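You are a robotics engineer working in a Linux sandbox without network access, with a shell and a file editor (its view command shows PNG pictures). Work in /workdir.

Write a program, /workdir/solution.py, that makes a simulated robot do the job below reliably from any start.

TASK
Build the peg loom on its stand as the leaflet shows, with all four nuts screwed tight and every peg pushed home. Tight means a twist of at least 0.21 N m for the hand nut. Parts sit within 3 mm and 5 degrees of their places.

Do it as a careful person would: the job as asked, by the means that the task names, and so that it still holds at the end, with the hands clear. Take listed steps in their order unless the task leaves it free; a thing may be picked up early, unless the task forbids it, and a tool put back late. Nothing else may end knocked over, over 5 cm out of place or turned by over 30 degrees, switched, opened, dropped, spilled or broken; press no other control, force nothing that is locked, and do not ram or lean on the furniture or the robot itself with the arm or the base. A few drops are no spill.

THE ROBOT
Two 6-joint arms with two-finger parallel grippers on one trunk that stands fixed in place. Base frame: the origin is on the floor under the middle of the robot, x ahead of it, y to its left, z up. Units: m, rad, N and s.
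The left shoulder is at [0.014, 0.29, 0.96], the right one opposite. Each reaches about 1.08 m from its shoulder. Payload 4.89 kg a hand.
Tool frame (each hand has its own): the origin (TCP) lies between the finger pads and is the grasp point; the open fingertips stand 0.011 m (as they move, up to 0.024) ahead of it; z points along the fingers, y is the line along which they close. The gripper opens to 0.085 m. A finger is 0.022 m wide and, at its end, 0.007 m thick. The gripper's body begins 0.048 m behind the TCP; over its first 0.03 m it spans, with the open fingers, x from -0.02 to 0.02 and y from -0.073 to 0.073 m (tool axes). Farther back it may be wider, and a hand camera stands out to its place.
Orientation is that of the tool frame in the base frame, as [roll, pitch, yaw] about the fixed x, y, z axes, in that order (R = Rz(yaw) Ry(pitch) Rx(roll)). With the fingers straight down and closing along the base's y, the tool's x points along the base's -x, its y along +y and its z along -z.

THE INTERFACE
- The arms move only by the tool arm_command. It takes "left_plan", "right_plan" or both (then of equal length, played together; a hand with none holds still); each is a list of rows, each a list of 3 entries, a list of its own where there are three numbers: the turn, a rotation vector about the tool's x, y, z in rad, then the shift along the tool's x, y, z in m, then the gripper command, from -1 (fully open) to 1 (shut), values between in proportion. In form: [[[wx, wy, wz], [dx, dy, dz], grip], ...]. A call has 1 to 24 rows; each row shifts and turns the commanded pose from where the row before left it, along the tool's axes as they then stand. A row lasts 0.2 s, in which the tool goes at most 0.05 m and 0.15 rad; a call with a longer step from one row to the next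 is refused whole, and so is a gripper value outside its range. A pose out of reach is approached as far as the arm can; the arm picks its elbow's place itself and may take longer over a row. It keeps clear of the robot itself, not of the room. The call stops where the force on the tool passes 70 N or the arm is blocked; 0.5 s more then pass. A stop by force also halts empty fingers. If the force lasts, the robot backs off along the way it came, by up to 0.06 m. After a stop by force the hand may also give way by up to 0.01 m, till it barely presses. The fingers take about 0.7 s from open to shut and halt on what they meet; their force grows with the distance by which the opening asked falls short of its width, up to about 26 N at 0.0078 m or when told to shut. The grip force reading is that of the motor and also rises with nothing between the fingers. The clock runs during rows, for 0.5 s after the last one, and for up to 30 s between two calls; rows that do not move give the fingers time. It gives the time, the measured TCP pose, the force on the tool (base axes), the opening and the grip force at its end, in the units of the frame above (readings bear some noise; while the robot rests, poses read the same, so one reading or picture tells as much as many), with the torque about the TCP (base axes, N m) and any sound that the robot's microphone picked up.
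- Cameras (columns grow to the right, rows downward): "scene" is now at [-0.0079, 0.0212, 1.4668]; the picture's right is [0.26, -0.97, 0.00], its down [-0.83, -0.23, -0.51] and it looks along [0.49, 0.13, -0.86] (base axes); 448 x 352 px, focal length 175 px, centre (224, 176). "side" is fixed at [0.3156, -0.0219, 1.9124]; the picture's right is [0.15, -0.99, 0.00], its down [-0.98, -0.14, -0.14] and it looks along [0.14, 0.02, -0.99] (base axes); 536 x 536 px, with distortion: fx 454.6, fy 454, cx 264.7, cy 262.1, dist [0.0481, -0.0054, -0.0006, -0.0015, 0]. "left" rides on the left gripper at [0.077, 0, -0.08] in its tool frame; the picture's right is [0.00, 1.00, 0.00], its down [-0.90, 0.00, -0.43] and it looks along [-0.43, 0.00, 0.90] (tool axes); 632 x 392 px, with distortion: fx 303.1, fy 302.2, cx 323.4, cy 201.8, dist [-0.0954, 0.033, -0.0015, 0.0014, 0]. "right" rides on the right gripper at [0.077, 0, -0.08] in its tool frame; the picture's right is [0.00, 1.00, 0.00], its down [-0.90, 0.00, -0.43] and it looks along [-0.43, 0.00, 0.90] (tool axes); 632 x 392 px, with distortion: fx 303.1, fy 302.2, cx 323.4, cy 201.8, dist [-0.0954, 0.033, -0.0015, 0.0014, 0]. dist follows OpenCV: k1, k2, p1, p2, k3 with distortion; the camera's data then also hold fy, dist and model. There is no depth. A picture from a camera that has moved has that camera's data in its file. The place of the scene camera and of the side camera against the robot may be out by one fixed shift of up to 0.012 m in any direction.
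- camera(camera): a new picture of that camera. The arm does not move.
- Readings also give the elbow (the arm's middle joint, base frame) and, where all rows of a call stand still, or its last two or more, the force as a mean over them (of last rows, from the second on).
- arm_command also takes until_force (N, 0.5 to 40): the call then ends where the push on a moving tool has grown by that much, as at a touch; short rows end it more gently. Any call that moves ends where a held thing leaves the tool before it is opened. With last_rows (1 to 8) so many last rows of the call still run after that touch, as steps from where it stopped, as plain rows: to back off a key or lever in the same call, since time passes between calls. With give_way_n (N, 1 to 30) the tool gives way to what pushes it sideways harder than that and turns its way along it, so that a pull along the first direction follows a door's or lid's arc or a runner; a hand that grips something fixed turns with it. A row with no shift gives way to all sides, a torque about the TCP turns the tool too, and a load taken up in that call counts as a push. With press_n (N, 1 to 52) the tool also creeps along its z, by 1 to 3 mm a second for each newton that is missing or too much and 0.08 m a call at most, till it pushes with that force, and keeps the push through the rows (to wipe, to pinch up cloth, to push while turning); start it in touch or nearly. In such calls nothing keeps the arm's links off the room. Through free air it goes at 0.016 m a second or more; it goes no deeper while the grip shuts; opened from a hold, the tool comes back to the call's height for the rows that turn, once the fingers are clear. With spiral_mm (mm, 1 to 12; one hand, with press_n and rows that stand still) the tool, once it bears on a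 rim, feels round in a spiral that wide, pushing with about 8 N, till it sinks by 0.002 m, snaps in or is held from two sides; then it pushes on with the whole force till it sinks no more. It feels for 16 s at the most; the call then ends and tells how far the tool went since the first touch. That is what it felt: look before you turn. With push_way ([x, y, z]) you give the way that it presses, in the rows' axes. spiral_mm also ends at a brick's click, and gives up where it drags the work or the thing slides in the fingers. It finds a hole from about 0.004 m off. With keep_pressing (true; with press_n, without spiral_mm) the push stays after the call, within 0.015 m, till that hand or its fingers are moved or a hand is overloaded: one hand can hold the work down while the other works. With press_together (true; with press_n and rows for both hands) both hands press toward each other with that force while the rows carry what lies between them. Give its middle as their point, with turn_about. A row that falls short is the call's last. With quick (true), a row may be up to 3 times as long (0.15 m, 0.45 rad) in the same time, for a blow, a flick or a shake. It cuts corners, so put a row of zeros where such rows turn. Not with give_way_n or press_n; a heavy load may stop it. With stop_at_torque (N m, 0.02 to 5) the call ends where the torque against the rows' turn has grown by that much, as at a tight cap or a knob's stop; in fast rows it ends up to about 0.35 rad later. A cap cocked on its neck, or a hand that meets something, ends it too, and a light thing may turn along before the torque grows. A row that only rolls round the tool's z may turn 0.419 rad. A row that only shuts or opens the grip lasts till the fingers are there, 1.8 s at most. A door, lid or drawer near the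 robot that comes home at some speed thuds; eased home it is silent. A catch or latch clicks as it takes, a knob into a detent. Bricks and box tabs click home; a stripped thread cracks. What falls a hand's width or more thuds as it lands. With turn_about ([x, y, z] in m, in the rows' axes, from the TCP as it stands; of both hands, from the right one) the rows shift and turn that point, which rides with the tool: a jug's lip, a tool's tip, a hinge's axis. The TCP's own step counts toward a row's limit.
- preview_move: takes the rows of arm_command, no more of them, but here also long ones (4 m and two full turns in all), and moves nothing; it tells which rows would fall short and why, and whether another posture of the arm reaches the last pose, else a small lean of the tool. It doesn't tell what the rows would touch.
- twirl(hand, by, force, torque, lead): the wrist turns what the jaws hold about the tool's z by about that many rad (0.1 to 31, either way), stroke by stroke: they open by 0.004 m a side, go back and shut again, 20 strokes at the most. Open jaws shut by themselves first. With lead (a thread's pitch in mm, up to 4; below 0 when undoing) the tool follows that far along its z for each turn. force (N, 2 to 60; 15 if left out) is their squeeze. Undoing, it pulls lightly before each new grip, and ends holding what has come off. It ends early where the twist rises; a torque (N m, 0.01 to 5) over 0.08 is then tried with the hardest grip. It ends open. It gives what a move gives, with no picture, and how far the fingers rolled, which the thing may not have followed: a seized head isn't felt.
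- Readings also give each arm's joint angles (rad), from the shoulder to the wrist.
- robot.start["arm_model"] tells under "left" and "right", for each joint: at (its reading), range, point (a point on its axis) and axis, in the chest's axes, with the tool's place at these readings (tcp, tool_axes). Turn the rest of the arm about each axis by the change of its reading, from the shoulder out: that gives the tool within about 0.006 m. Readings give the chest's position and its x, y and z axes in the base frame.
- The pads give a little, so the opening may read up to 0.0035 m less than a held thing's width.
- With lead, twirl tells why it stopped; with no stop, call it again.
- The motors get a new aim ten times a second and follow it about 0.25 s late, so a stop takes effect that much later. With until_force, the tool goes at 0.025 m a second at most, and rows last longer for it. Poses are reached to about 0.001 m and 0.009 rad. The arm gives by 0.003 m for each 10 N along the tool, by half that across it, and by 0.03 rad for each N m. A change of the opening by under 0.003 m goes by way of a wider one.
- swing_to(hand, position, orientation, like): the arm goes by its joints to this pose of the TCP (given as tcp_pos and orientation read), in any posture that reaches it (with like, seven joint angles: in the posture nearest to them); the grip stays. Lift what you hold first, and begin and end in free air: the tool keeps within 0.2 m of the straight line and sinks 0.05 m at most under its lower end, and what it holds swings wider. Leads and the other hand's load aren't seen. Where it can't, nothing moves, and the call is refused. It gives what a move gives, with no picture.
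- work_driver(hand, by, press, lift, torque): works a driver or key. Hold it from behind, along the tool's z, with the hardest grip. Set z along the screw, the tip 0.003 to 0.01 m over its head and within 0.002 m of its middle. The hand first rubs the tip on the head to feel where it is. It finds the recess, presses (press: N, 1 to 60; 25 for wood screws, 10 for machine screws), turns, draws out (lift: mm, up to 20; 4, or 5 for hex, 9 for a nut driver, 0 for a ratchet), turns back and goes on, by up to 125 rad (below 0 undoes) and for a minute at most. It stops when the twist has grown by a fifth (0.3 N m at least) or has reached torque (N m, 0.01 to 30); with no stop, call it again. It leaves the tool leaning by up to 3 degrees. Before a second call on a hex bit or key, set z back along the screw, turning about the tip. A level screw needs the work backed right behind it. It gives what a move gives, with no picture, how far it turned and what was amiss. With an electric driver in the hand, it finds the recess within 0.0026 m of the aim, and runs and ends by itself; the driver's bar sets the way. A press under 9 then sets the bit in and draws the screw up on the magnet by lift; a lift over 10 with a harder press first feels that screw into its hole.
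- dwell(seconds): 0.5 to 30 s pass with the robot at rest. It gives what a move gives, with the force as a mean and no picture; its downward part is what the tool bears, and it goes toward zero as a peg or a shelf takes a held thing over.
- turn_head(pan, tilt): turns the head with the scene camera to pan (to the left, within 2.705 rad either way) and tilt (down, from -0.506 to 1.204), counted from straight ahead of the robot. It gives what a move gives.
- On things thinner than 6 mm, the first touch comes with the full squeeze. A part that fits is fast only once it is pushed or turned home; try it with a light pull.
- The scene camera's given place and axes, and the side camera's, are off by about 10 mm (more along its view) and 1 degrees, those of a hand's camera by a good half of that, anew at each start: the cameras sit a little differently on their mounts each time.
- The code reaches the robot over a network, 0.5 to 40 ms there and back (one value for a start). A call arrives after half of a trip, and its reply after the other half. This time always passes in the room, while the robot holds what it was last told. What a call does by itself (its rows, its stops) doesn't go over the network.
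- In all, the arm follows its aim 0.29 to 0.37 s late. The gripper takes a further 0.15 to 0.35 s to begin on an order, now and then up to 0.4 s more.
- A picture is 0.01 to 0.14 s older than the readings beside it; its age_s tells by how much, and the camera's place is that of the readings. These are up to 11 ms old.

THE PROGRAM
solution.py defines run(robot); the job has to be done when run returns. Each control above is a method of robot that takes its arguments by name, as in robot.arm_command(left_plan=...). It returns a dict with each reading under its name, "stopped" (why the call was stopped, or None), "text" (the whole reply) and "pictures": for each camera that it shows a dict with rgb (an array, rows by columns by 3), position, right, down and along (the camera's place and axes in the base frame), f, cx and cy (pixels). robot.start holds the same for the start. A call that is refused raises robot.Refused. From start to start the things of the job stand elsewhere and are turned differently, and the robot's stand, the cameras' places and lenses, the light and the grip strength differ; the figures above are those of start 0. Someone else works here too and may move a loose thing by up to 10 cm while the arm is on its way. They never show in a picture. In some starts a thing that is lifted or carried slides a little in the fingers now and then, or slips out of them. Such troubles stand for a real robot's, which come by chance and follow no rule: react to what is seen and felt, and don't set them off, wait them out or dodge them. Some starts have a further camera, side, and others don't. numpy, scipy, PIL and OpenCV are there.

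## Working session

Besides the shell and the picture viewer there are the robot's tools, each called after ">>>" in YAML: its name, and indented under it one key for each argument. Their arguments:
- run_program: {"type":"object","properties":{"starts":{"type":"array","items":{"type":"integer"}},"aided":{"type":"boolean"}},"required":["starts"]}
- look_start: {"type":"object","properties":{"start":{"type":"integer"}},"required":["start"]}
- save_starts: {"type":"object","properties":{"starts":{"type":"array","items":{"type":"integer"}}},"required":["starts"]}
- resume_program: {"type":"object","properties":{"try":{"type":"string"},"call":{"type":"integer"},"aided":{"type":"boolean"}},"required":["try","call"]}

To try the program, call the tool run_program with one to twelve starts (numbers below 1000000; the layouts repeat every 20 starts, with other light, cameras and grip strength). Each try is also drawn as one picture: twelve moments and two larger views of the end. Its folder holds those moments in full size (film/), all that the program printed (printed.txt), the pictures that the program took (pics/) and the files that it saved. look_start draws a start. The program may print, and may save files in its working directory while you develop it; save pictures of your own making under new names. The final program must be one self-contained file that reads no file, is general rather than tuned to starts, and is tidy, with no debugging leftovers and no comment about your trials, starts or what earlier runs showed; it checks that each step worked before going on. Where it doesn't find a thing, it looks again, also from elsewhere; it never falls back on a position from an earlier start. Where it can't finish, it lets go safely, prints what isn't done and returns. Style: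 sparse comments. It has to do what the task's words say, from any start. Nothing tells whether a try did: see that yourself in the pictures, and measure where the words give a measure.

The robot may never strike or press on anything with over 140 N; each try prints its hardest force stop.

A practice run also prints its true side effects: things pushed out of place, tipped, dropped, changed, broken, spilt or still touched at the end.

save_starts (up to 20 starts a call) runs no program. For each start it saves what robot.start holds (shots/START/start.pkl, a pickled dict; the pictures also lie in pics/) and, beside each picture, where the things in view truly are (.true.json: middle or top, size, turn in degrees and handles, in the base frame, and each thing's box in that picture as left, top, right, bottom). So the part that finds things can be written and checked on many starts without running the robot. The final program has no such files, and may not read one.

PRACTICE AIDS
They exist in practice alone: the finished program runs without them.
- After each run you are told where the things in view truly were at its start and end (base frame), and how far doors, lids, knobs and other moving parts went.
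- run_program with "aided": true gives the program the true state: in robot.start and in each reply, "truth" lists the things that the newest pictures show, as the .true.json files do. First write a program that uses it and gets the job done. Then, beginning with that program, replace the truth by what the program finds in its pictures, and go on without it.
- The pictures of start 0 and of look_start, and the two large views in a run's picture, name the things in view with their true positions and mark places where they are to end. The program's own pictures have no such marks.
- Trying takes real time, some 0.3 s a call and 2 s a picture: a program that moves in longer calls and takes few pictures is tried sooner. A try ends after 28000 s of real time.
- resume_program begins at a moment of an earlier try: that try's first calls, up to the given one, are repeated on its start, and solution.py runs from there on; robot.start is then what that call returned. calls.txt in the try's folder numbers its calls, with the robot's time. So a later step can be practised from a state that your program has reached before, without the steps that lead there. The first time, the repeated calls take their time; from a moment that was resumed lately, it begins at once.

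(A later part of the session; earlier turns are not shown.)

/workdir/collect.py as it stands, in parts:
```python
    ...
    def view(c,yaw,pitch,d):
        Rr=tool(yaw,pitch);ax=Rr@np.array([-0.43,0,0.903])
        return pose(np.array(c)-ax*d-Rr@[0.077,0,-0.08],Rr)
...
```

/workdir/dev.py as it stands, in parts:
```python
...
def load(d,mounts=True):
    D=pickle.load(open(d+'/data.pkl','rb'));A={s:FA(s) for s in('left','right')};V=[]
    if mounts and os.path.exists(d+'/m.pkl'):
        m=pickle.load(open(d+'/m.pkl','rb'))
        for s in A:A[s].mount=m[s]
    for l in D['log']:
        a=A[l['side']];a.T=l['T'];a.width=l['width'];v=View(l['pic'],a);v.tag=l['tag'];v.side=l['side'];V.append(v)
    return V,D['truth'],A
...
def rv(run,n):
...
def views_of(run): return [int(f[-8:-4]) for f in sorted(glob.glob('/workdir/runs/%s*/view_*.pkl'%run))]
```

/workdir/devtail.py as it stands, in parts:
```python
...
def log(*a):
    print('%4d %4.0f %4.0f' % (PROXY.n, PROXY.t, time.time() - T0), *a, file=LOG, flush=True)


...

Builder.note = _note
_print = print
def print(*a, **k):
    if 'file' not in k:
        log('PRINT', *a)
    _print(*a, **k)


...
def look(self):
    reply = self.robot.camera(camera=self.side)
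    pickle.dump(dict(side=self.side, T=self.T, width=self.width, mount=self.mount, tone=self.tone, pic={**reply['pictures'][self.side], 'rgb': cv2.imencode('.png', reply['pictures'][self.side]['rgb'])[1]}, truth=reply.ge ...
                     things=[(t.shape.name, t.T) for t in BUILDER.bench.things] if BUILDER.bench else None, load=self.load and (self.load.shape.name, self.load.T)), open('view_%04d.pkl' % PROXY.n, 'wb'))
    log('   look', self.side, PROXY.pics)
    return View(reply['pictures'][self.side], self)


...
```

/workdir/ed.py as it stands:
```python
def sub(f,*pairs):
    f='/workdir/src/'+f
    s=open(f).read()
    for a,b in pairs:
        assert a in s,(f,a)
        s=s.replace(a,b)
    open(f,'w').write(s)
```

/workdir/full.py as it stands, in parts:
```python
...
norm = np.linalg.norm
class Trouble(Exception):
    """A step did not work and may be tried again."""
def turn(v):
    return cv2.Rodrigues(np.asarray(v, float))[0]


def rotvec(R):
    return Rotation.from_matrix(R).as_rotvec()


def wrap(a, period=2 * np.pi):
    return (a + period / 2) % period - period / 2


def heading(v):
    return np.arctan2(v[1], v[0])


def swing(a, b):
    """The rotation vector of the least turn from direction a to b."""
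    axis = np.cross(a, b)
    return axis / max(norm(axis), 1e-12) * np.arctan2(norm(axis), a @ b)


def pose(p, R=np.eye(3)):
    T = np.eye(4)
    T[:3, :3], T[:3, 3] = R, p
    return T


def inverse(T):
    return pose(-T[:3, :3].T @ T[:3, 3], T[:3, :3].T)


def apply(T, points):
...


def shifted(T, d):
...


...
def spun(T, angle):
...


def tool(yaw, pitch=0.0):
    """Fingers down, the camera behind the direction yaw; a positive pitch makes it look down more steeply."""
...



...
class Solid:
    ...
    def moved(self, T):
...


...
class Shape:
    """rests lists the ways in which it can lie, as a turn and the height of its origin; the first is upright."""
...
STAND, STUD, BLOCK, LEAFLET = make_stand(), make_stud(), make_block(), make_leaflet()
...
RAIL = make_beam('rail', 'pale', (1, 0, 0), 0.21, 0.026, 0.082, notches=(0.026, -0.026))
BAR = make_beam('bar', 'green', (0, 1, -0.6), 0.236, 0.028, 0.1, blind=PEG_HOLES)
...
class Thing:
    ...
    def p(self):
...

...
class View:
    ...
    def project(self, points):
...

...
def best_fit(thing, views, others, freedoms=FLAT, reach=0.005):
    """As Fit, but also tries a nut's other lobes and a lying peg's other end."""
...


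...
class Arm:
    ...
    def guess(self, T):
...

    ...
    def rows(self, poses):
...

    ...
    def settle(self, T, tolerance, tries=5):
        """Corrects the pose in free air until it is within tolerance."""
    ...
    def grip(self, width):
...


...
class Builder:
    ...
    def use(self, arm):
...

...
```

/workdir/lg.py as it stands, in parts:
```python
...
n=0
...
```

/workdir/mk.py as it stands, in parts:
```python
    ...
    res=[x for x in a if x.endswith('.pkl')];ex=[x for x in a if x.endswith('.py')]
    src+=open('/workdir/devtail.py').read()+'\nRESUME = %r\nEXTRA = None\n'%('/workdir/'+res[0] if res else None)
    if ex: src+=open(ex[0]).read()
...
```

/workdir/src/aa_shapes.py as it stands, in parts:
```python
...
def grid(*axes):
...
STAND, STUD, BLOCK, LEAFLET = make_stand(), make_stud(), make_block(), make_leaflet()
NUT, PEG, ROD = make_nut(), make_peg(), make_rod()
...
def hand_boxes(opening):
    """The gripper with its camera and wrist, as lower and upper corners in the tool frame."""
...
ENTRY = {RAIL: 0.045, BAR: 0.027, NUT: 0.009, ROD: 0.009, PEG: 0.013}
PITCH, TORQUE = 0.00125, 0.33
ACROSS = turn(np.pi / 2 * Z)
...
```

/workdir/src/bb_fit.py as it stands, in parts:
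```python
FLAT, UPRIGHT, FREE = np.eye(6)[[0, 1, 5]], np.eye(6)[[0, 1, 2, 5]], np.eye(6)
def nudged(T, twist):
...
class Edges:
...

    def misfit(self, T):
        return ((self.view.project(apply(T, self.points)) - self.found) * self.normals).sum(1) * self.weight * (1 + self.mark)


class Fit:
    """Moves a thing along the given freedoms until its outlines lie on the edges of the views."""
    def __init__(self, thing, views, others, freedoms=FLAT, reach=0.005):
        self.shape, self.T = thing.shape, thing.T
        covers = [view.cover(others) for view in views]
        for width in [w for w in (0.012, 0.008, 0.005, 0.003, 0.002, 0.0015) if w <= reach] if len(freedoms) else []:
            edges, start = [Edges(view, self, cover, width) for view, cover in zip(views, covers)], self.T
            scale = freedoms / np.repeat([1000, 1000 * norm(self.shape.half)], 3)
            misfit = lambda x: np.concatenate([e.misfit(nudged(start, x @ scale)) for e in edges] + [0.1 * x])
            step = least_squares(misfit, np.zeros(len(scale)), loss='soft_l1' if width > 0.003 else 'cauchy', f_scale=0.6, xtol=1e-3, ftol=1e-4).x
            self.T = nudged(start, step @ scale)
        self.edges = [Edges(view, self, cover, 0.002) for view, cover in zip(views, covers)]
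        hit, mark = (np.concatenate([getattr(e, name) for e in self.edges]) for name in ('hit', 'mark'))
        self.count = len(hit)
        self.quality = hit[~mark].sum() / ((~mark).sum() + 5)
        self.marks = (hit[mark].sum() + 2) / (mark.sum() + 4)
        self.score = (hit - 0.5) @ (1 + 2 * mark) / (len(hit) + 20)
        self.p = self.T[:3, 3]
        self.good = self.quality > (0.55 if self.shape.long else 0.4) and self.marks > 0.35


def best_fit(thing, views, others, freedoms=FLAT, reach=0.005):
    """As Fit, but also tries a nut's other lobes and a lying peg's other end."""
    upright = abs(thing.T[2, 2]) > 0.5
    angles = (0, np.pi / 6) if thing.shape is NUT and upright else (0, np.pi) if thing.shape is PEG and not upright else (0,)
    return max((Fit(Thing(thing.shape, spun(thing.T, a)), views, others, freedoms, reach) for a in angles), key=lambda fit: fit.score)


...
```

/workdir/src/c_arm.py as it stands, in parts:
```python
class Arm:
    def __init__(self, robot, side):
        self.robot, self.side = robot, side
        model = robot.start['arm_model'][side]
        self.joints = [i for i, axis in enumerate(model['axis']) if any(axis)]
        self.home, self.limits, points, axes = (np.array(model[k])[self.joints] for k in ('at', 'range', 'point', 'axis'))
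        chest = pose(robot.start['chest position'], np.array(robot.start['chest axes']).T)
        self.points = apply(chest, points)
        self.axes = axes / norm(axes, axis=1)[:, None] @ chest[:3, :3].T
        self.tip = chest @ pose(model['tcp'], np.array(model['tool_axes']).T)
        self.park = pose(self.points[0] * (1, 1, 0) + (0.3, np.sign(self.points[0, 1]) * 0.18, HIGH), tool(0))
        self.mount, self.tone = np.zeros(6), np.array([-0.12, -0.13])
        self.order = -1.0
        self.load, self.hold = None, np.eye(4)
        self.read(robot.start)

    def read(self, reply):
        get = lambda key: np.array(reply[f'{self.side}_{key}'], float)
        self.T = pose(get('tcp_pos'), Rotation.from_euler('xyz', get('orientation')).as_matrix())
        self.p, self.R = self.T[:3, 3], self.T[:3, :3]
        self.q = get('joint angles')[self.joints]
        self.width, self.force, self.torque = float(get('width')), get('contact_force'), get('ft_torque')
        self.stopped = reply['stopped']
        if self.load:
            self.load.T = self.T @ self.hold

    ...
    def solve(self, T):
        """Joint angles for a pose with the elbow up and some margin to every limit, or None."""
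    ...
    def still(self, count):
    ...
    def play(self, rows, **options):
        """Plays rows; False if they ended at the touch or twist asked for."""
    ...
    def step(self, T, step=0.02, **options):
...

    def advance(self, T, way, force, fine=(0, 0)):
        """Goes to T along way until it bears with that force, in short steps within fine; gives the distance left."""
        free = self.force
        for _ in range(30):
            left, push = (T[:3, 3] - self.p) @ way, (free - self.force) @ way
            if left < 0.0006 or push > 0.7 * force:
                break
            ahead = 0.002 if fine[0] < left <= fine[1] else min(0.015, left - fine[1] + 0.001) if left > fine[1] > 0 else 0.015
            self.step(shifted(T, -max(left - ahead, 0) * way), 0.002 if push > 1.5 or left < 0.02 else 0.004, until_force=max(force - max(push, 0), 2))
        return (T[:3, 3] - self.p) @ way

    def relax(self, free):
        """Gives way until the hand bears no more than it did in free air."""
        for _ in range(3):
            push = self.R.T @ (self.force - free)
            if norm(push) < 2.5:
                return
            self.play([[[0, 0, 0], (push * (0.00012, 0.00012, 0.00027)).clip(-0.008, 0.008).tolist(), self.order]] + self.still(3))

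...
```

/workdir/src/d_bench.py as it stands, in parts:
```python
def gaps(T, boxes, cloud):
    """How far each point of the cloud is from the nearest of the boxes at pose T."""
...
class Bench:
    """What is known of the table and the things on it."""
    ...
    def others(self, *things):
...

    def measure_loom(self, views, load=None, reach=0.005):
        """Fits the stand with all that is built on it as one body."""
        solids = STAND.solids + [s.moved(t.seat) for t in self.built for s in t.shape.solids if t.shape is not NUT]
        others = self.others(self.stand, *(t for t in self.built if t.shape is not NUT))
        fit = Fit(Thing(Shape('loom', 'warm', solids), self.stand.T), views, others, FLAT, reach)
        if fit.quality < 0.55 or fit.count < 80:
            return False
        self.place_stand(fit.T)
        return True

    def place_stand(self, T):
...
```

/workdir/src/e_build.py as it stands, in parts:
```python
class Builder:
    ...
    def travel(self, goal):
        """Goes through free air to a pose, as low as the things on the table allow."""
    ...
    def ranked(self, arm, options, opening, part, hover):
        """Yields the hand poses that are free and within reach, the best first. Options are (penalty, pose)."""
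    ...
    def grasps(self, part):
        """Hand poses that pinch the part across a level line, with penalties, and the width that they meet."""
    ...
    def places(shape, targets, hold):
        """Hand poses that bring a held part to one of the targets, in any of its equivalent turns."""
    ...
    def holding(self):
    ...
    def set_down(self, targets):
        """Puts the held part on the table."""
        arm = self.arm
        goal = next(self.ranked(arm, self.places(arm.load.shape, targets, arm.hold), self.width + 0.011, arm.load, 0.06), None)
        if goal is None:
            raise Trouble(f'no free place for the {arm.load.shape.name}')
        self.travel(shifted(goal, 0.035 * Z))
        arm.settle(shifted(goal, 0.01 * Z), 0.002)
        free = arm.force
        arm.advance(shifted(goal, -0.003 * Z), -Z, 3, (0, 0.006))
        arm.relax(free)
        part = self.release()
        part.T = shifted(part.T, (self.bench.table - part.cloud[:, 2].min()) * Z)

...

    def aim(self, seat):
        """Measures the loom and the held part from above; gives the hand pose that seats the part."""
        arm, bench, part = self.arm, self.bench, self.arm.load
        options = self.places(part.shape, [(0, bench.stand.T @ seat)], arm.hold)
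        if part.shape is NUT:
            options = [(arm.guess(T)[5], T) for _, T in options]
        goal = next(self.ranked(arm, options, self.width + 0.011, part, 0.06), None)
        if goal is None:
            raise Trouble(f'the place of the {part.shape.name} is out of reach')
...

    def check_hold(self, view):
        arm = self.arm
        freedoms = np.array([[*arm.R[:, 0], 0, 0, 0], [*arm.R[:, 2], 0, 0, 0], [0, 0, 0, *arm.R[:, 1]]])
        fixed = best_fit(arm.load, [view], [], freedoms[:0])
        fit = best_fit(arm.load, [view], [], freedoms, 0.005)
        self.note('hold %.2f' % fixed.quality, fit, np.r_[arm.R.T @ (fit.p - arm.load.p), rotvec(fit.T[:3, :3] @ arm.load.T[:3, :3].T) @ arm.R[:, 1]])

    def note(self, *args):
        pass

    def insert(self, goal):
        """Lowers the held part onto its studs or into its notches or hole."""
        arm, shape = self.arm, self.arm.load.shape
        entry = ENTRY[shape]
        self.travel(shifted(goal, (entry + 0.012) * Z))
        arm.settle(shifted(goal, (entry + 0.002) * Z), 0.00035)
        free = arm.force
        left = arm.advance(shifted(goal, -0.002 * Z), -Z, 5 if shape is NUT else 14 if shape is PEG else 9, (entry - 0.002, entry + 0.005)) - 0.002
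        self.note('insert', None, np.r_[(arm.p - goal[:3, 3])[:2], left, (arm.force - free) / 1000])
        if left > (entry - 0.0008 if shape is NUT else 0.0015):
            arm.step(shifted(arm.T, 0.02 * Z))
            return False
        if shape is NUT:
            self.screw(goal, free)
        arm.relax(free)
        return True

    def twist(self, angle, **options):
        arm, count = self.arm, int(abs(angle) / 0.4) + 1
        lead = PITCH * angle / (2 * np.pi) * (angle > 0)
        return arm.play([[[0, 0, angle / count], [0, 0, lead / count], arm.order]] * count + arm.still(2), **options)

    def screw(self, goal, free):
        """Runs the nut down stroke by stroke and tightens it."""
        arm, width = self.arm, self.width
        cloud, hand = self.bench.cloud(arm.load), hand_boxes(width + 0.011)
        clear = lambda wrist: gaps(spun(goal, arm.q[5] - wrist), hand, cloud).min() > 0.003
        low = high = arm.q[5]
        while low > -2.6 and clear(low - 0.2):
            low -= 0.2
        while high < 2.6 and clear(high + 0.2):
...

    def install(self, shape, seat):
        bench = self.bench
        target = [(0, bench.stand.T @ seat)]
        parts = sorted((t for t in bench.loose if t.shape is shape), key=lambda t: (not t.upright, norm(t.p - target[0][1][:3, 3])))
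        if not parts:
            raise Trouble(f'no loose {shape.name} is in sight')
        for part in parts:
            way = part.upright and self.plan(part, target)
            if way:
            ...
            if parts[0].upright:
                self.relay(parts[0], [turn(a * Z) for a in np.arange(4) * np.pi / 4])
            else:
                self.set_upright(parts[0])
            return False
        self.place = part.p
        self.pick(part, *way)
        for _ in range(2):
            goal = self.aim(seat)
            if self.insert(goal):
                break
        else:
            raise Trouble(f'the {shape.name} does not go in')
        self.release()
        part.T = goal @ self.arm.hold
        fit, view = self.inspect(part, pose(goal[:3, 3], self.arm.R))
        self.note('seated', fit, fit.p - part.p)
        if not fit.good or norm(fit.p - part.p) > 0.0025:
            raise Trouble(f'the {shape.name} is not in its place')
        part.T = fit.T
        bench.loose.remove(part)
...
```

View /workdir/v/a.png

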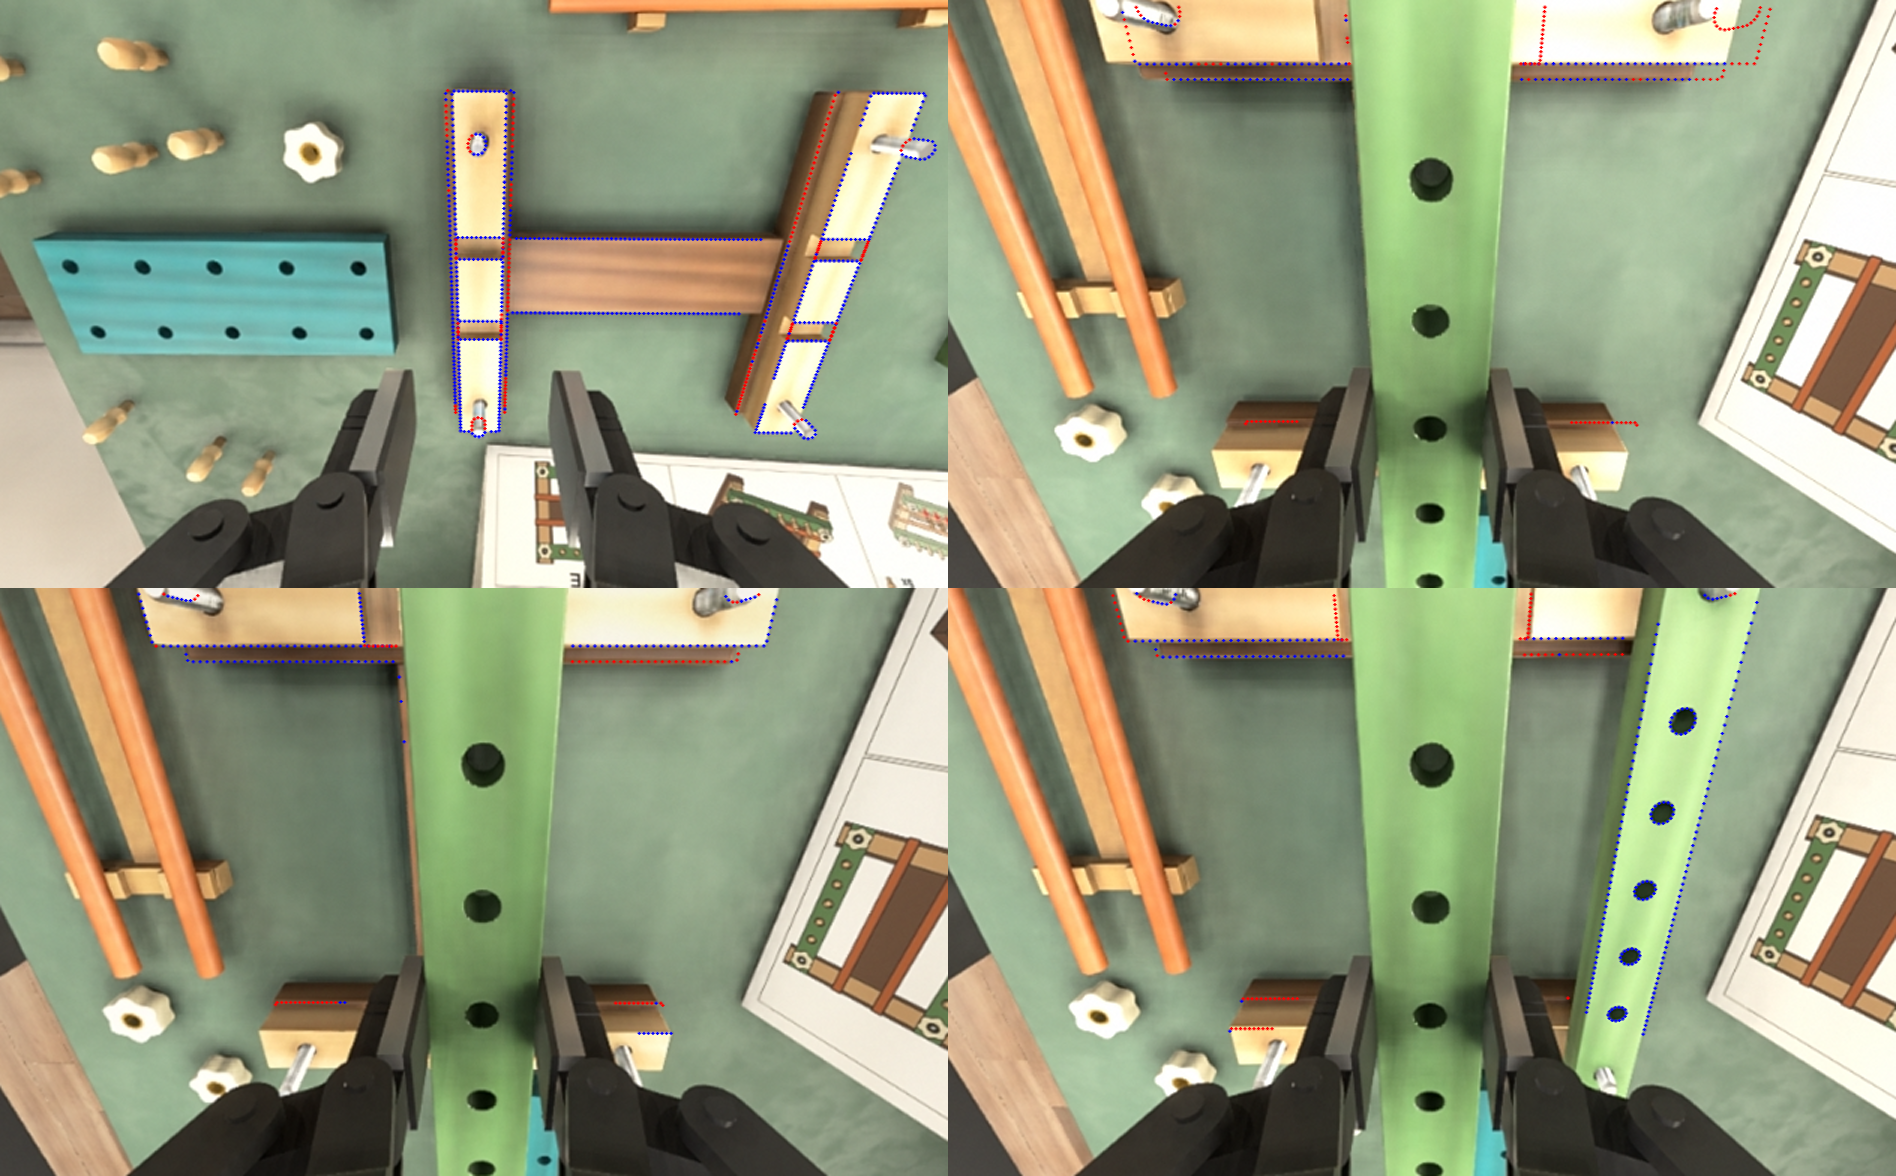

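```bash
cd /workdir && grep -l "twirl" runs/*/solution.py | tr '\n' ' '; echo; grep -l "press_n" runs/*/solution.py | tr '\n' ' '; echo; for r in $(grep -l "twirl" runs/*/calls.txt); do d=$(dirname $r); echo $d; grep -n "twirl" $d/solution.py | cut -c1-200; grep -i "twirl\|rolled" $d/printed.txt | cut -c1-330 | head -8; done
```

```text
runs/008_start0/solution.py runs/009_start0/solution.py 
runs/007_start0/solution.py runs/008_start0/solution.py runs/009_start0/solution.py runs/010_start0/solution.py runs/011_start0/solution.py runs/012_start0/solution.py runs/013_start0/solution.py runs/014_start0/solution.py runs/015_start0/solution.py runs/016_start0/solution.py runs/017_start0/solution.py 
runs/008_start0
102:        b.r=robot.twirl(hand=h,by=6.28,lead=1.25,torque=0.3); b.err(h); b.extra(); b.cmd[h]=pose(b.r,h); b.truth(h,('loom stand',))
   >> ['fingers rolled: 6.283', 'strokes: 4']
   >> ['fingers rolled: 6.283', 'strokes: 4']
   >> ['fingers rolled: 6.283', 'strokes: 4']
   >> ['fingers rolled: 6.283', 'strokes: 4']
   >> ['fingers rolled: 6.283', 'strokes: 4']
runs/009_start0
90:        b.r=robot.twirl(hand=h,by=12.56,lead=1.25,torque=0.3); b.err(h); b.extra(); b.cmd[h]=pose(b.r,h); b.truth(h,('loom stand',))
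   >> ['fingers rolled: 6.493', 'strokes: 5', 'stopped: the twist at the wrist rose to the torque asked for']
fingers rolled: 6.493
runs/010_start0
runs/011_start0
runs/012_start0
runs/014_start0
runs/015_start0
runs/016_start0
runs/017_start0
```

```bash
cd /workdir && sed -n 75,100p runs/009_start0/solution.py | cut -c1-200; tail -22 runs/009_start0/printed.txt | cut -c1-220; grep -n "press_n" runs/017_start0/solution.py | cut -c1-220
```

```text
        im=v.ortho(c,[0.022,0.022],res,z).astype(float)
        m=im.min(2); t=0.5*(np.percentile(m,95)+np.percentile(m,30))
        from scipy import ndimage as ndi
        lab,n=ndi.label(ndi.binary_fill_holes(m>0.85*np.percentile(m,90)))
        k=np.argmax(np.bincount(lab.ravel())[1:])+1
        yy,xx=np.nonzero(lab==k);X=(xx-110)*res;Y=-(yy-110)*res
        c=np.array(c[:2])+[X.mean(),Y.mean()]
    zc=(X-X.mean())+1j*(Y-Y.mean())
    ph=np.angle((zc**6/np.abs(zc+1e-9)**4).sum())/6
    print('nut',c,np.degrees(ph),len(X)*res*res)
    return c,ph
def main(b,robot):
    h='right'
    for i in range(3):
        t=time.time()
        b.r=robot.twirl(hand=h,by=12.56,lead=1.25,torque=0.3); b.err(h); b.extra(); b.cmd[h]=pose(b.r,h); b.truth(h,('loom stand',))
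        print('real',time.time()-t)
        if b.r['fingers rolled']<12: break
    print(b.r['text'])
    b.rel(h,[0,0,0.05],hold=1);b.snap(h)
    b.rel(h,[-0.06,0,0.0],hold=1);b.snap(h)
left_ft_torque: [-0.01, -0.01, -0.02]
left_width: 0.0852
left_grasp_force: 0.0
left_joint angles: [-0.44, -0.251, 0.0, 2.009, 1.759, 1.571, -0.436]
left_elbow: [-0.0352, 0.3701, 1.3732]
right_tcp_pos: [0.408, 0.0091, 0.8251]
right_orientation: [3.12, 0.023, -2.828]
right_contact_force: [-0.9, -0.5, -0.1]
right_mean force: [0.1, 0.22, 0.15]
right_ft_torque: [0.01, 0.02, 0.0]
right_width: 0.0483
right_grasp_force: 0.1
right_joint angles: [0.639, 0.393, 0.0, 2.004, 2.424, 1.559, 0.325]
right_elbow: [0.1887, -0.3162, 1.3523]
chest position: [-0.0001, -0.0, 0.9601]
chest axes: [[1.0, 0.0, 0.0], [0.0, 1.0, 0.0], [0.0, 0.0, 1.0]]
head pan, tilt: [0.265, 1.038]
fingers rolled: 6.493
strokes: 5
stopped: the twist at the wrist rose to the torque asked for
 right [0.408  0.0091 0.8751] err [ 0.7 -0.5  0.9] [0. 0. 0.] False 330.1 w 0.0483 0.1 F [0.1, 0.5, -0.1] [0.0, 0.02, -0.02]
 right [0.348  0.0091 0.8751] err [ 2.3 -1.1  0.4] [0. 0. 0.] False 331.4 w 0.0483 0.0 F [0.0, 0.2, 0.3] [-0.01, 0.03, 0.0]
37:        if s.r['stopped'] or np.linalg.norm(pose(s.r,h)[0]-p)>0.02 or 'press_n' in kw:
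133:        b.r=robot.arm_command(right_plan=[[[0,0,0],[0,0,0],1]]*12,press_n=f);show(b,h,'press',top)
```

```bash
cd /workdir && sed -n 112,150p runs/017_start0/solution.py | cut -c1-190; tail -45 runs/017_start0/printed.txt | cut -c1-150
```

```text
    p=np.array(p,float)
    for i in range(n):
        q,Q=pose(b.r,h)
        a=np.linalg.norm(Rot.from_matrix(Q.T@R).as_rotvec())
        if i and np.linalg.norm(p-q)<tol and a<0.02: break
        rs=rows(q,Q,p,R if a>0.006 else Q,b.g[h])
        for j in range(0,len(rs),24):
            b.r=b.robot.arm_command(**{h+'_plan':rs[j:j+24]},**kw)
            if b.r['stopped']: b.cmd[h]=pose(b.r,h);print('STOP',b.r['stopped'][:80]);return False
    b.cmd[h]=pose(b.r,h)
    return True
def up(b,h,d,**kw):
    q,Q=pose(b.r,h);return mv(b,h,q+[0,0,d],Q,**kw)
def main(b,robot):
    h='right'
    B.err=lambda s,h,tag='':None
    R=down(np.pi/2)
    b.grip(h,0)
    top=np.array([0.573,0.137,0.8215+0.024])
    mv(b,h,top+[0,0,0.03],R);servo(b,h,top+[0,0,0.003],R)
    for f in (20,50):
        b.r=robot.arm_command(right_plan=[[[0,0,0],[0,0,0],1]]*12,press_n=f);show(b,h,'press',top)
    up(b,h,0.05,n=1);show(b,h,'up',top);b.grip(h,0.06)
    mv(b,h,[0.53,0.11,0.88],down(0,-0.7));r=b.snap(h)
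    print([t['centre'] for t in r['truth'] if t['name']=='warp peg' and t['centre'][2]>0.77])
    mv(b,h,[0.53,0.11,0.845],down(0,-0.7));r=b.snap(h)
    mv(b,h,[0.53,0.11,0.845],down(0,-0.9));r=b.snap(h)
    mv(b,h,[0.55,0.11,0.90],down(0,-0.3));r=b.snap(h)
    c=np.array([0.573,0.137,0.826])
    mv(b,h,c+[0,0,0.04],R,w=0.024);servo(b,h,c+[0,0,0.03],R);servo(b,h,c,R)
    b.grip(h,0);show(b,h,'grip',c)
    for i in range(4):
        b.rel(h,[0,0,0.0015],hold=2);show(b,h,'up',c)
    b.grip(h,0.024);b.rel(h,[0,0,0.04])
press [-0.3 -0.3  0.1] F [-2.7, -4.0, 20.0] [-0.09, 0.13, 0.0] 0.0 None []
press [ 0.   0.  -0.2] F [-9.7, -9.5, 49.5] [-0.18, 0.21, 0.08] 0.0 None []
up [ 0.2  1.  25.8] F [0.0, -0.1, -0.4] [0.02, -0.02, 0.0] 0.0 None []
[[0.572, 0.076, 0.802], [0.573, 0.138, 0.802], [0.572, 0.107, 0.802]]
grip [-0.3 -1.1 -0.2] F [0.1, 0.3, 0.8] [-0.02, -0.01, 0.01] 0.0129 None []
up [-0.5 -1.   1.9] F [0.3, -0.1, 0.0] [-0.01, 0.02, -0.04] 0.0129 None []
up [-0.5 -1.2  3.6] F [0.2, 0.9, -0.1] [0.0, -0.03, -0.01] 0.0129 None []
up [-0.3 -1.1  4.5] F [-0.6, 1.2, -0.8] [0.03, 0.03, 0.02] 0.0129 None []
up [ 0.  -1.   6.1] F [0.0, 0.0, -0.2] [0.0, 0.02, -0.02] 0.0129 None []
```

```bash
cd /workdir && python - <<'EOF'
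from ed import sub
import re
sub('c_arm.py',
("""        self.tip = chest @ pose(model['tcp'], np.array(model['tool_axes']).T)
""","""        self.tip = chest @ pose(model['tcp'], np.array(model['tool_axes']).T)
        # The last joint is counted so that it grows as the hand rolls about its z.
        self.signs = np.r_[np.ones(5), np.sign(self.axes[5] @ self.tip[:3, 2])]
        self.axes, self.home, self.limits = self.axes * self.signs[:, None], self.home * self.signs, np.sort(self.limits * self.signs[:, None])
"""),
("self.q = get('joint angles')[self.joints]","self.q = get('joint angles')[self.joints] * self.signs"))
s=open('src/c_arm.py').read()
a=s.index("    def advance(");b=s.index("    def relax(")
s=s[:a]+'''    def advance(self, T, way, force, step=0.004):
        """Goes to T along way, or until it meets something with that force; gives the distance left."""
        for _ in range(6):
            left = (T[:3, 3] - self.p) @ way
            if left < 0.0006 or not self.step(shifted(T, -max(left - 0.015, 0) * way), step, until_force=force):
                break
        return (T[:3, 3] - self.p) @ way

    def press(self, force, rows=4, **options):
        self.play(self.still(rows), press_n=force, push_way=(-self.R[2]).tolist(), **options)

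'''+s[b:]
open('src/c_arm.py','w').write(s)

sub('bb_fit.py',
("""        self.good = self.quality > (0.55 if self.shape.long else 0.4) and self.marks > 0.35
""","""        self.good = self.quality > (0.55 if self.shape.long else 0.4) and self.marks > 0.35

    def weakest(self):
        \"\"\"The share of matching edges for the shift or turn on the table that has the least of them.\"\"\"
        moves = [nudged(self.T, twist) for twist in FLAT / np.repeat([1000, 1000 * norm(self.shape.half)], 3)]
        J = np.concatenate([np.array([e.offsets(T) - e.offsets(self.T) for T in moves]).T for e in self.edges])
        hit = np.concatenate([e.hit for e in self.edges])
        return np.linalg.eigvals(np.linalg.solve(J.T @ J + 10 * np.eye(3), J[hit].T @ J[hit])).real.min()
"""),
("""    def misfit(self, T):
        return ((self.view.project(apply(T, self.points)) - self.found) * self.normals).sum(1) * self.weight * (1 + self.mark)
""","""    def offsets(self, T):
        return ((self.view.project(apply(T, self.points)) - self.found) * self.normals).sum(1)

    def misfit(self, T):
        return self.offsets(T) * self.weight * (1 + self.mark)
"""))
EOF
cat > t6.py <<'EOF'
from dev import *
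for n in (64,119,161,173,212,225,236,254,311,347,384,425,438,458,472):
    if n not in views_of('024'): continue
    v,T,ld=rv('024',n);st=T[0];oth=[t for t in T if t is not st]
    built=[t for t in T if t.shape in(RAIL,BAR) and t is not ld and norm(t.p-st.p)<0.13]
    sol=STAND.solids+[s.moved(inverse(st.T)@t.T) for t in built for s in t.shape.solids]
    oth=[t for t in oth if t not in built]
    o=[]
    for dx in (0,0.008,-0.008,-0.016):
        f=Fit(Thing(Shape('loom','warm',sol),shifted(st.T,dx*X)),[v],oth,FLAT,0.005)
        o.append('%.1f q%.2f w%.2f'%(f.p[0]*1000,f.quality,f.weakest()))
    print(n,o)
EOF
python t6.py
```

```text
64 ['491.3 q0.95 w0.73', '498.7 q0.70 w0.00', '491.3 q0.96 w0.73', '478.3 q0.73 w0.00']
119 ['491.7 q0.86 w0.74', '499.2 q0.63 w0.04', '491.7 q0.86 w0.74', '473.8 q0.64 w0.02']
161 ['491.8 q0.79 w0.69', '497.5 q0.56 w0.05', '491.7 q0.79 w0.69', '473.2 q0.52 w0.01']
173 ['492.4 q0.65 w0.57', '503.4 q0.38 w0.15', '492.3 q0.65 w0.58', '475.4 q0.36 w0.01']
212 ['498.2 q0.53 w0.03', '502.7 q0.38 w0.02', '480.0 q0.74 w0.48', '480.0 q0.74 w0.48']
225 ['489.4 q0.64 w0.08', '503.1 q0.64 w0.05', '479.7 q0.84 w0.28', '479.7 q0.85 w0.28']
236 ['490.3 q0.61 w0.07', '493.8 q0.49 w0.03', '480.1 q0.78 w0.76', '469.4 q0.47 w0.16']
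254 ['483.7 q0.43 w0.00', '494.6 q0.37 w0.00', '480.0 q0.64 w0.47', '480.0 q0.64 w0.47']
311 ['491.1 q0.67 w0.05', '491.2 q0.66 w0.05', '480.4 q0.89 w0.81', '469.7 q0.53 w0.18']
347 ['494.5 q0.64 w0.03', '494.5 q0.63 w0.03', '480.1 q0.81 w0.73', '480.1 q0.80 w0.71']
384 ['481.0 q0.68 w0.54', '496.3 q0.48 w0.03', '480.8 q0.69 w0.56', '470.2 q0.42 w0.15']
425 ['480.8 q0.92 w0.86', '480.8 q0.92 w0.86', '480.8 q0.91 w0.86', '462.8 q0.44 w0.08']
438 ['480.4 q0.79 w0.64', '480.4 q0.79 w0.63', '473.7 q0.51 w0.23', '462.8 q0.26 w0.10']
458 ['480.2 q0.89 w0.67', '490.0 q0.31 w0.04', '480.2 q0.89 w0.69', '462.5 q0.35 w0.10']
472 ['480.4 q0.80 w0.62', '485.8 q0.45 w0.23', '480.4 q0.80 w0.62', '463.1 q0.23 w0.11']
```

```bash
cd /workdir && python - <<'EOF'
from ed import sub
sub('d_bench.py',
("""    def measure_loom(self, views, load=None, reach=0.005):""","""    def measure_loom(self, views, reach=0.005):"""),
("""        fit = Fit(Thing(Shape('loom', 'warm', solids), self.stand.T), views, others, FLAT, reach)
        if fit.quality < 0.55 or fit.count < 80:
            return False
        self.place_stand(fit.T)
        return True
""","""        loom, fits = Shape('loom', 'warm', solids), []
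        for shift in grid((0, 0.01, -0.01), (0, 0.01, -0.01), [0]):
            fits.append(Fit(Thing(loom, self.stand.T @ pose(shift)), views, others, FLAT, reach))
            if fits[-1].weakest() > 0.4:
                break
        fit = max(fits, key=Fit.weakest)
        self.note('loom w%.2f' % fit.weakest(), fit, np.r_[(fit.p - self.stand.p)[:2], wrap(heading(fit.T[:3, 0]) - heading(self.stand.T[:3, 0]))])
        if fit.quality < 0.55 or fit.weakest() < 0.25:
            return False
        self.place_stand(fit.T)
        return True
"""))
s=open('src/e_build.py').read()
a=s.index("    def aim(");b=s.index("    def install(")
s=s[:a]+'''    def check_hold(self, view):
        """Takes a slide of the part between the pads into account."""
        arm = self.arm
        if not self.holding():
            raise Trouble(f'the {arm.load.shape.name} has slipped out')
        freedoms = np.array([[*arm.R[:, 0], 0, 0, 0], [*arm.R[:, 2], 0, 0, 0], [0, 0, 0, *arm.R[:, 1]]])[:2 + arm.load.shape.long]
        fits = [best_fit(Thing(arm.load.shape, shifted(arm.load.T, -drop * Z)), [view], [], freedoms, 0.003) for drop in (0, 0.004, 0.008)]
        fit = max(fits, key=lambda f: f.score + 0.05 * (f is fits[0]))
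        self.note('hold', fit, np.r_[arm.R.T @ (fit.p - arm.load.p), rotvec(fit.T[:3, :3] @ arm.load.T[:3, :3].T) @ arm.R[:, 1]])
        if fit.good:
            arm.load.T, arm.hold = fit.T, inverse(arm.T) @ pose(fit.p, fit.T[:3, :3] if arm.load.shape.long else arm.load.T[:3, :3])

    def aim(self, seat):
        """Measures the loom and the held part from above; gives the hand pose that seats the part."""
        arm, bench, part = self.arm, self.bench, self.arm.load
        options = self.places(part.shape, [(0, bench.stand.T @ seat)], arm.hold)
        if part.shape is NUT:
            options = [(abs(arm.guess(T)[5] + 1.5), T) for _, T in options]
        goal = next(self.ranked(arm, options, self.width + 0.011, part, 0.06), None)
        if goal is None:
            raise Trouble(f'the place of the {part.shape.name} is out of reach')
        seat = inverse(bench.stand.T) @ goal @ arm.hold
        hover = shifted(goal, (ENTRY[part.shape] + 0.045) * Z)
        aside = shifted(hover, bench.stand.T[:3, :3] @ (seat[:3, 3] * (0, -1, 0)) if part.shape is RAIL else 0.03 * goal[:3, 0])
        self.travel(aside if part.shape.long and arm.solve(aside) is not None else hover)
        view = arm.look()
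        self.check_hold(view)
        if not bench.measure_loom([view]):
            raise Trouble('the stand is not where it was')
        target = bench.stand.T @ seat
        if part.shape in (BAR, NUT, PEG):
            bars = sorted((t for t in bench.built if t.shape is BAR), key=lambda t: norm(t.p - target[:3, 3]))
            guide = {BAR: bench.stand, PEG: bars and bars[0], NUT: Thing(STUD, pose([*target[:2, 3], bench.table]))}[part.shape]
            fit = Fit(guide, [view], bench.others(guide, bench.stand), FLAT, 0.002)
            closer = fit.T @ inverse(guide.T) @ target
            self.note('guide', fit, np.r_[closer[:2, 3] - target[:2, 3], rotvec(closer[:3, :3] @ target[:3, :3].T)[2]])
            if fit.quality > 0.5 and norm(closer[:3, 3] - target[:3, 3]) < 0.0015 and part.shape is not NUT:
                target = closer
        return target @ inverse(arm.hold)

    def note(self, *args):
        pass

    def insert(self, goal):
        """Lowers the held part onto its studs or into its notches or hole; False if it stays above its seat."""
        arm, part = self.arm, self.arm.load
        entry, seat = ENTRY[part.shape], (goal @ arm.hold)[2, 3]
        self.travel(shifted(goal, (entry + 0.012) * Z))
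        arm.settle(shifted(goal, (entry + 0.003) * Z), 0.00035)
        self.note('above', None, np.r_[(arm.p - goal[:3, 3])[:2], rotvec(arm.R @ goal[:3, :3].T)])
        free, force, home = arm.force, PUSH[part.shape], 0.0082 if part.shape is NUT else 0.0012
        for options in ({}, {'spiral_mm': 3}):
            arm.press(force, **options)
            if part.p[2] - seat > home:
                self.check_hold(arm.look())
            self.note('insert', None, np.r_[(arm.p - goal[:3, 3])[:2], part.p[2] - seat, (arm.force - free) / 1000])
            if part.p[2] - seat < home:
                if part.shape is NUT:
                    self.screw(goal @ arm.hold, free)
                arm.relax(free)
                return True
        return False

    def twist(self, angle, **options):
        arm, count = self.arm, int(abs(angle) / 0.4) + 1
        lead = PITCH * angle / (2 * np.pi) * (angle > 0)
        return arm.play([[[0, 0, angle / count], [0, 0, lead / count], arm.order]] * count + arm.still(2), **options)

    def screw(self, seat, free):
        """Runs the nut down stroke by stroke and tightens it."""
        arm, width = self.arm, self.width
        goal = pose(seat[:3, 3] + self.grasp_height(NUT) * Z, arm.R)
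        cloud, hand = self.bench.cloud(arm.load), hand_boxes(width + 0.011)

        def clear(wrist):
            return abs(wrist) < 2.7 and gaps(spun(goal, arm.q[5] - wrist), hand, cloud).min() > 0.003

        low = high = arm.q[5]
        while clear(low - 0.2):
            low -= 0.2
        while clear(high + 0.2):
            high += 0.2
        height, turned, tight = arm.load.p[2] - seat[2, 3], 0, 0
        for _ in range(80):
            if arm.q[5] > high - 0.05:
                arm.relax(free)
                arm.grip(width + 0.011)
                self.twist(low - arm.q[5])
                left = max(height - turned * PITCH / (2 * np.pi), 0)
                arm.settle(pose(goal[:3, 3] + left * Z, turn(swing(arm.R[:, 2], -Z)) @ arm.R), 0.0005, 2)
                arm.grip(0)
            start = arm.q[5]
            if tight or arm.torque[2] > 0.1:
                self.twist(np.clip(1.2 * (TORQUE - arm.torque[2]), 0.02, 0.15))
            else:
                self.twist(high - start, stop_at_torque=0.12)
            turned += arm.q[5] - start
            self.note('stroke %s' % (arm.stopped or '')[-30:], None, np.r_[arm.p - goal[:3, 3], np.r_[turned, arm.torque[2], arm.force - free] / 1000])
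            tight = tight + 1 if arm.torque[2] > TORQUE - 0.04 else 0
            if tight == 3:
                return self.twist(-0.02)
            if turned > 60 or norm((arm.p - goal[:3, 3])[:2]) > 0.004:
                break
        raise Trouble('the nut does not run down')

'''+s[b:]
s=s.replace("""            goal = self.aim(seat)
            if self.insert(goal):
                break
""","""            goal = self.aim(seat)
            if self.insert(goal):
                break
            self.arm.step(shifted(goal, (ENTRY[shape] + 0.02) * Z))
""").replace("self.grasp_height(NUT)","0.0165").replace("arm.advance(shifted(goal, -0.003 * Z), -Z, 3, (0, 0.006))","arm.advance(shifted(goal, -0.003 * Z), -Z, 3, 0.002)")
open('src/e_build.py','w').write(s)
sub('aa_shapes.py',("PITCH, TORQUE","PUSH = {RAIL: 8, BAR: 8, NUT: 5, ROD: 6, PEG: 12}\nPITCH, TORQUE"))
s=open('devtail.py').read().replace("Builder.note = _note","Builder.note = Bench.note = _note")
open('devtail.py','w').write(s)
EOF
cat > t7.py <<'EOF'
from dev import *
class B: table=0.74
b=Builder.__new__(Builder);b.bench=B
for sh in (NUT,PEG,BAR,ROD):
    t=Thing(sh,pose([0,0,0.8]));o,w=b.grasps(t);print(sh.name,o[0][1][:3,3]-t.p,w,hand_boxes(w)[0,1,2],hand_boxes(w+0.011)[0,1,2])
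EOF
python t7.py
```

```text
nut [-0.      0.      0.0191] 0.032 0.023569956690808948 0.022286616825412643
peg [-0.     0.     0.024] 0.013 0.024494434513263975 0.024153827518373604
bar [-0.      0.      0.0194] 0.028 0.02389780312103447 0.022819441057753347
rod [-0.      0.      0.0165] 0.012 0.024499217385978392 0.02420673037326989
```

```bash
cd /workdir && python - <<'EOF'
from ed import sub
sub('e_build.py',("goal = pose(seat[:3, 3] + 0.0165 * Z, arm.R)","goal = pose(seat[:3, 3] + 0.019 * Z, arm.R)"))
EOF
python mk.py runs/022_start0/state_0048.pkl
```

```text
1436 lines
```

>>> resume_program:
  try: "022_start0"
  call: 48
  aided: true

```text
start 0: the program ran to its end; ended at 372 s after 122 calls; force stops 0; side effects: loom side0 is still touched; picture: runs/025_start0/film.png
truly, at the start (base frame, m): loom stand middle [0.492, 0.11, 0.773], turned -90.0 degrees; notched rail middle [0.504, 0.284, 0.749], turned 168.0 degrees; peg bar middle [0.444, 0.354, 0.749], turned -2.0 degrees; lease rod middle [0.301, 0.163, 0.758], turned -89.0 degrees; warp peg middle [0.302, -0.248, 0.76], turned -75.0 degrees; warp peg middle [0.655, -0.158, 0.76], turned -60.0 degrees; warp peg middle [0.378, -0.239, 0.76], turned -24.0 degrees; warp peg middle [0.275, -0.198, 0.76], turned -45.0 degrees; warp peg middle [0.421, -0.181, 0.76], turned 166.0 degrees; notched rail middle [0.507, 0.426, 0.749], turned 2.0 degrees; peg bar middle [0.452, 0.495, 0.749], turned 10.0 degrees; lease rod middle [0.345, 0.164, 0.758], turned -89.0 degrees; warp peg middle [0.641, -0.195, 0.76], turned 171.0 degrees; warp peg middle [0.606, -0.256, 0.76], turned -65.0 degrees; warp peg middle [0.436, -0.255, 0.76], turned -75.0 degrees; warp peg middle [0.373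, -0.16, 0.76], turned 7.0 degrees
truly, at the end (base frame, m): loom stand middle [0.482, 0.078, 0.773], turned -91.0 degrees; notched rail middle [0.479, 0.097, 0.919], turned 179.0 degrees; peg bar middle [0.444, 0.354, 0.749], turned -2.0 degrees; lease rod middle [0.301, 0.163, 0.758], turned -89.0 degrees; warp peg middle [0.302, -0.248, 0.76], turned -75.0 degrees; warp peg middle [0.655, -0.158, 0.76], turned -60.0 degrees; warp peg middle [0.378, -0.239, 0.76], turned -24.0 degrees; warp peg middle [0.275, -0.198, 0.76], turned -45.0 degrees; warp peg middle [0.421, -0.181, 0.76], turned 166.0 degrees; notched rail middle [0.507, 0.426, 0.749], turned 2.0 degrees; peg bar middle [0.452, 0.495, 0.749], turned 10.0 degrees; lease rod middle [0.345, 0.164, 0.758], turned -89.0 degrees; warp peg middle [0.641, -0.195, 0.76], turned 171.0 degrees; warp peg middle [0.606, -0.256, 0.76], turned -65.0 degrees; warp peg middle [0.436, -0.255, 0.76], turned -75.0 degrees; warp peg middle [0.373, -0.16, 0.76], turned 7.0 degrees
trying again: the rail is not in its place
trying again: stopped in row 4 (left hand): it sank and bears again, or is held from two sides; the commanded pose is now the measured one
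trying again: the rail is not in its place
trying again: the stand is not where it was
not finished: no free way for the left arm
```

```bash
cd /workdir && python lg.py 025 0 200 | head -70; sed -n 60,72p runs/025*/calls.txt | tr '\n' ';'
```

```text
48 install rail [ 0. 100.] built 0
48 pick left rail at [503.62 284.57 749.09] slack 0.014
64 hold q0.57 m0.90 n211 [-0.18 0. -0.26 -1.26]
64 loom w0.69 q0.96 m0.50 n436 [-0.34 0.46 0.11]
70 above [-0.06 -0.03 -0.41 -4.26 -3. ]
72 hold q0.73 m0.98 n210 [0.2 0. 0.34 1.4 ]
72 insert [ 0.14 -0.03 37.62 -0.9 0.6 -0.5 ]
73 insert [-2.26 -0.33 -3.07 3.6 -3.1 6. ]
81 seated q0.92 m0.96 n212 [-3.66 0.52 0. ]
81 ! install the rail is not in its place
81 PRINT trying again: the rail is not in its place
81 recover
82 search
88 update
88 loom w0.70 q0.98 m0.50 n403 [-2.8 0.57 5.43]
88 install rail [ 0. 100.] built 0
88 pick left rail at [487.57 210.6 768.75] slack 0.014
99 hold q0.63 m0.93 n211 [-0. -0. -0.92 1.25]
99 loom w0.87 q0.98 m0.50 n402 [ -1.49 -14.97 -2.47]
105 above [-0.17 0.87 3.63 -6.33 4.23]
107 hold q0.69 m0.97 n208 [ -0.17 0. 0.18 -37.12]
107 insert [-0.17 0.77 41.1 -0.7 0.6 2.9 ]
108 stop: stopped in row 4 (left hand): it sank and bears again, or is held from two sides; the commanded pose is now the measured one {'press_n': 8, 'push_way': [0.01399
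108 ! install stopped in row 4 (left hand): it sank and bears again, or is held from two sides; the commanded pose is now the measured one
108 PRINT trying again: stopped in row 4 (left hand): it sank and bears again, or is held from two sides; the commanded pose is now the measured one
108 recover
109 set_down
(1 stops) 116 search
122 update
122 loom w0.79 q0.97 m0.50 n544 [-2.28 0.38 10.73]
122 install rail [ 0. 100.] built 0
122 pick left rail at [511.01 270.88 749.69] slack 0.014
136 hold q0.65 m0.93 n216 [-0.04 -0. -0.13 -0.51]
136 loom w0.89 q0.98 m0.50 n418 [-0.03 -0.02 1.13]
142 above [ 0.57 0.89 1.05 -3.97 -5.65]
144 hold q0.70 m0.97 n217 [-0.25 -0. 0.74 -2.94]
144 insert [ 0.77 0.79 39.79 0.4 -3.7 0.8 ]
145 insert [-0.93 0.39 -2.61 3.2 -2.4 6.1 ]
152 seated q0.92 m0.92 n215 [-3.04 -0.09 0. ]
152 ! install the rail is not in its place
152 PRINT trying again: the rail is not in its place
152 recover
153 search
159 update
159 loom w0.67 q0.98 m0.50 n389 [ -5.09 1.08 -27.64]
159 install rail [ 0. 100.] built 0
159 pick left rail at [480.23 196.03 768.35] slack 0.014
169 hold q0.67 m0.91 n212 [ 0.01 -0. -1.18 3.8 ]
169 loom w0.12 q0.34 m0.50 n442 [ 1.64 -12.85 -4.7 ]
169 ! install the stand is not where it was
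169 PRINT trying again: the stand is not where it was
169 recover
170 set_down
170 ! set_down no free way for the left arm
170 ! recover no free way for the left arm
170 PRINT not finished: no free way for the left arm
170 end
60 132.6 s arm_command;61 134.3 s arm_command;62 135.9 s arm_command;63 138.9 s arm_command;64 138.9 s camera;65 141.5 s arm_command;66 143.0 s arm_command;67 144.5 s arm_command;68 145.9 s arm_command;69 147.4 s arm_command;70 148.9 s arm_command;71 150.3 s arm_command;72 150.3 s camera;
```

```bash
cd /workdir && cat > x1.py <<'EOF'


def EXTRA(b):
    b.use(b.arms[0])
    arm = b.arm
    rng = np.random.default_rng(0)
    out = []
    for k in range(9):
        T = pose([rng.uniform(0.4, 0.65), rng.uniform(-0.05, 0.3), 0.86], tool(rng.uniform(-1.6, 1.6)))
        b.travel(shifted(T, 0.04 * Z))
        arm.step(shifted(T, 0.009 * Z))
        for i in range(8):
            e = np.r_[T[:3, 3] - arm.p, rotvec(T[:3, :3] @ arm.R.T)]
            g = (1.0, 0.5, 0.0 if i > 0 else 1)[k % 3]
            q0 = arm.q.copy()
            U = pose(T[:3, 3], turn(g * e[3:]) @ arm.R)
            want = arm.solve(U) - arm.solve(arm.T)
            arm.play(arm.rows([U]) + arm.still(3))
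            log(k, g, 'err', 1000 * e, 'want', 1000 * want, 'got', 1000 * (arm.q - q0))
EOF
python mk.py runs/022_start0/state_0048.pkl x1.py
```

```text
1455 lines
```

>>> resume_program:
  try: "022_start0"
  call: 48

```text
start 0: the program ran to its end; ended at 274 s after 92 calls; force stops 0; side effects: none; picture: runs/026_start0/film.png
truly, at the start (base frame, m): loom stand middle [0.492, 0.11, 0.773], turned -90.0 degrees; notched rail middle [0.504, 0.284, 0.749], turned 168.0 degrees; peg bar middle [0.444, 0.354, 0.749], turned -2.0 degrees; lease rod middle [0.301, 0.163, 0.758], turned -89.0 degrees; warp peg middle [0.302, -0.248, 0.76], turned -75.0 degrees; warp peg middle [0.655, -0.158, 0.76], turned -60.0 degrees; warp peg middle [0.378, -0.239, 0.76], turned -24.0 degrees; warp peg middle [0.275, -0.198, 0.76], turned -45.0 degrees; warp peg middle [0.421, -0.181, 0.76], turned 166.0 degrees; notched rail middle [0.507, 0.426, 0.749], turned 2.0 degrees; peg bar middle [0.452, 0.495, 0.749], turned 10.0 degrees; lease rod middle [0.345, 0.164, 0.758], turned -89.0 degrees; warp peg middle [0.641, -0.195, 0.76], turned 171.0 degrees; warp peg middle [0.606, -0.256, 0.76], turned -65.0 degrees; warp peg middle [0.436, -0.255, 0.76], turned -75.0 degrees; warp peg middle [0.373, -0.16, 0.76], turned 7.0 degrees
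truly, at the end (base frame, m): loom stand middle [0.492, 0.11, 0.773], turned -90.0 degrees; notched rail middle [0.504, 0.284, 0.749], turned 168.0 degrees; peg bar middle [0.444, 0.354, 0.749], turned -2.0 degrees; lease rod middle [0.301, 0.163, 0.758], turned -89.0 degrees; warp peg middle [0.302, -0.248, 0.76], turned -75.0 degrees; warp peg middle [0.655, -0.158, 0.76], turned -60.0 degrees; warp peg middle [0.378, -0.239, 0.76], turned -24.0 degrees; warp peg middle [0.275, -0.198, 0.76], turned -45.0 degrees; warp peg middle [0.421, -0.181, 0.76], turned 166.0 degrees; notched rail middle [0.507, 0.426, 0.749], turned 2.0 degrees; peg bar middle [0.452, 0.495, 0.749], turned 10.0 degrees; lease rod middle [0.345, 0.164, 0.758], turned -89.0 degrees; warp peg middle [0.641, -0.195, 0.76], turned 171.0 degrees; warp peg middle [0.606, -0.256, 0.76], turned -65.0 degrees; warp peg middle [0.436, -0.255, 0.76], turned -75.0 degrees; warp peg middle [0.373, -0.16, 0.76], turned 7.0 degrees
```

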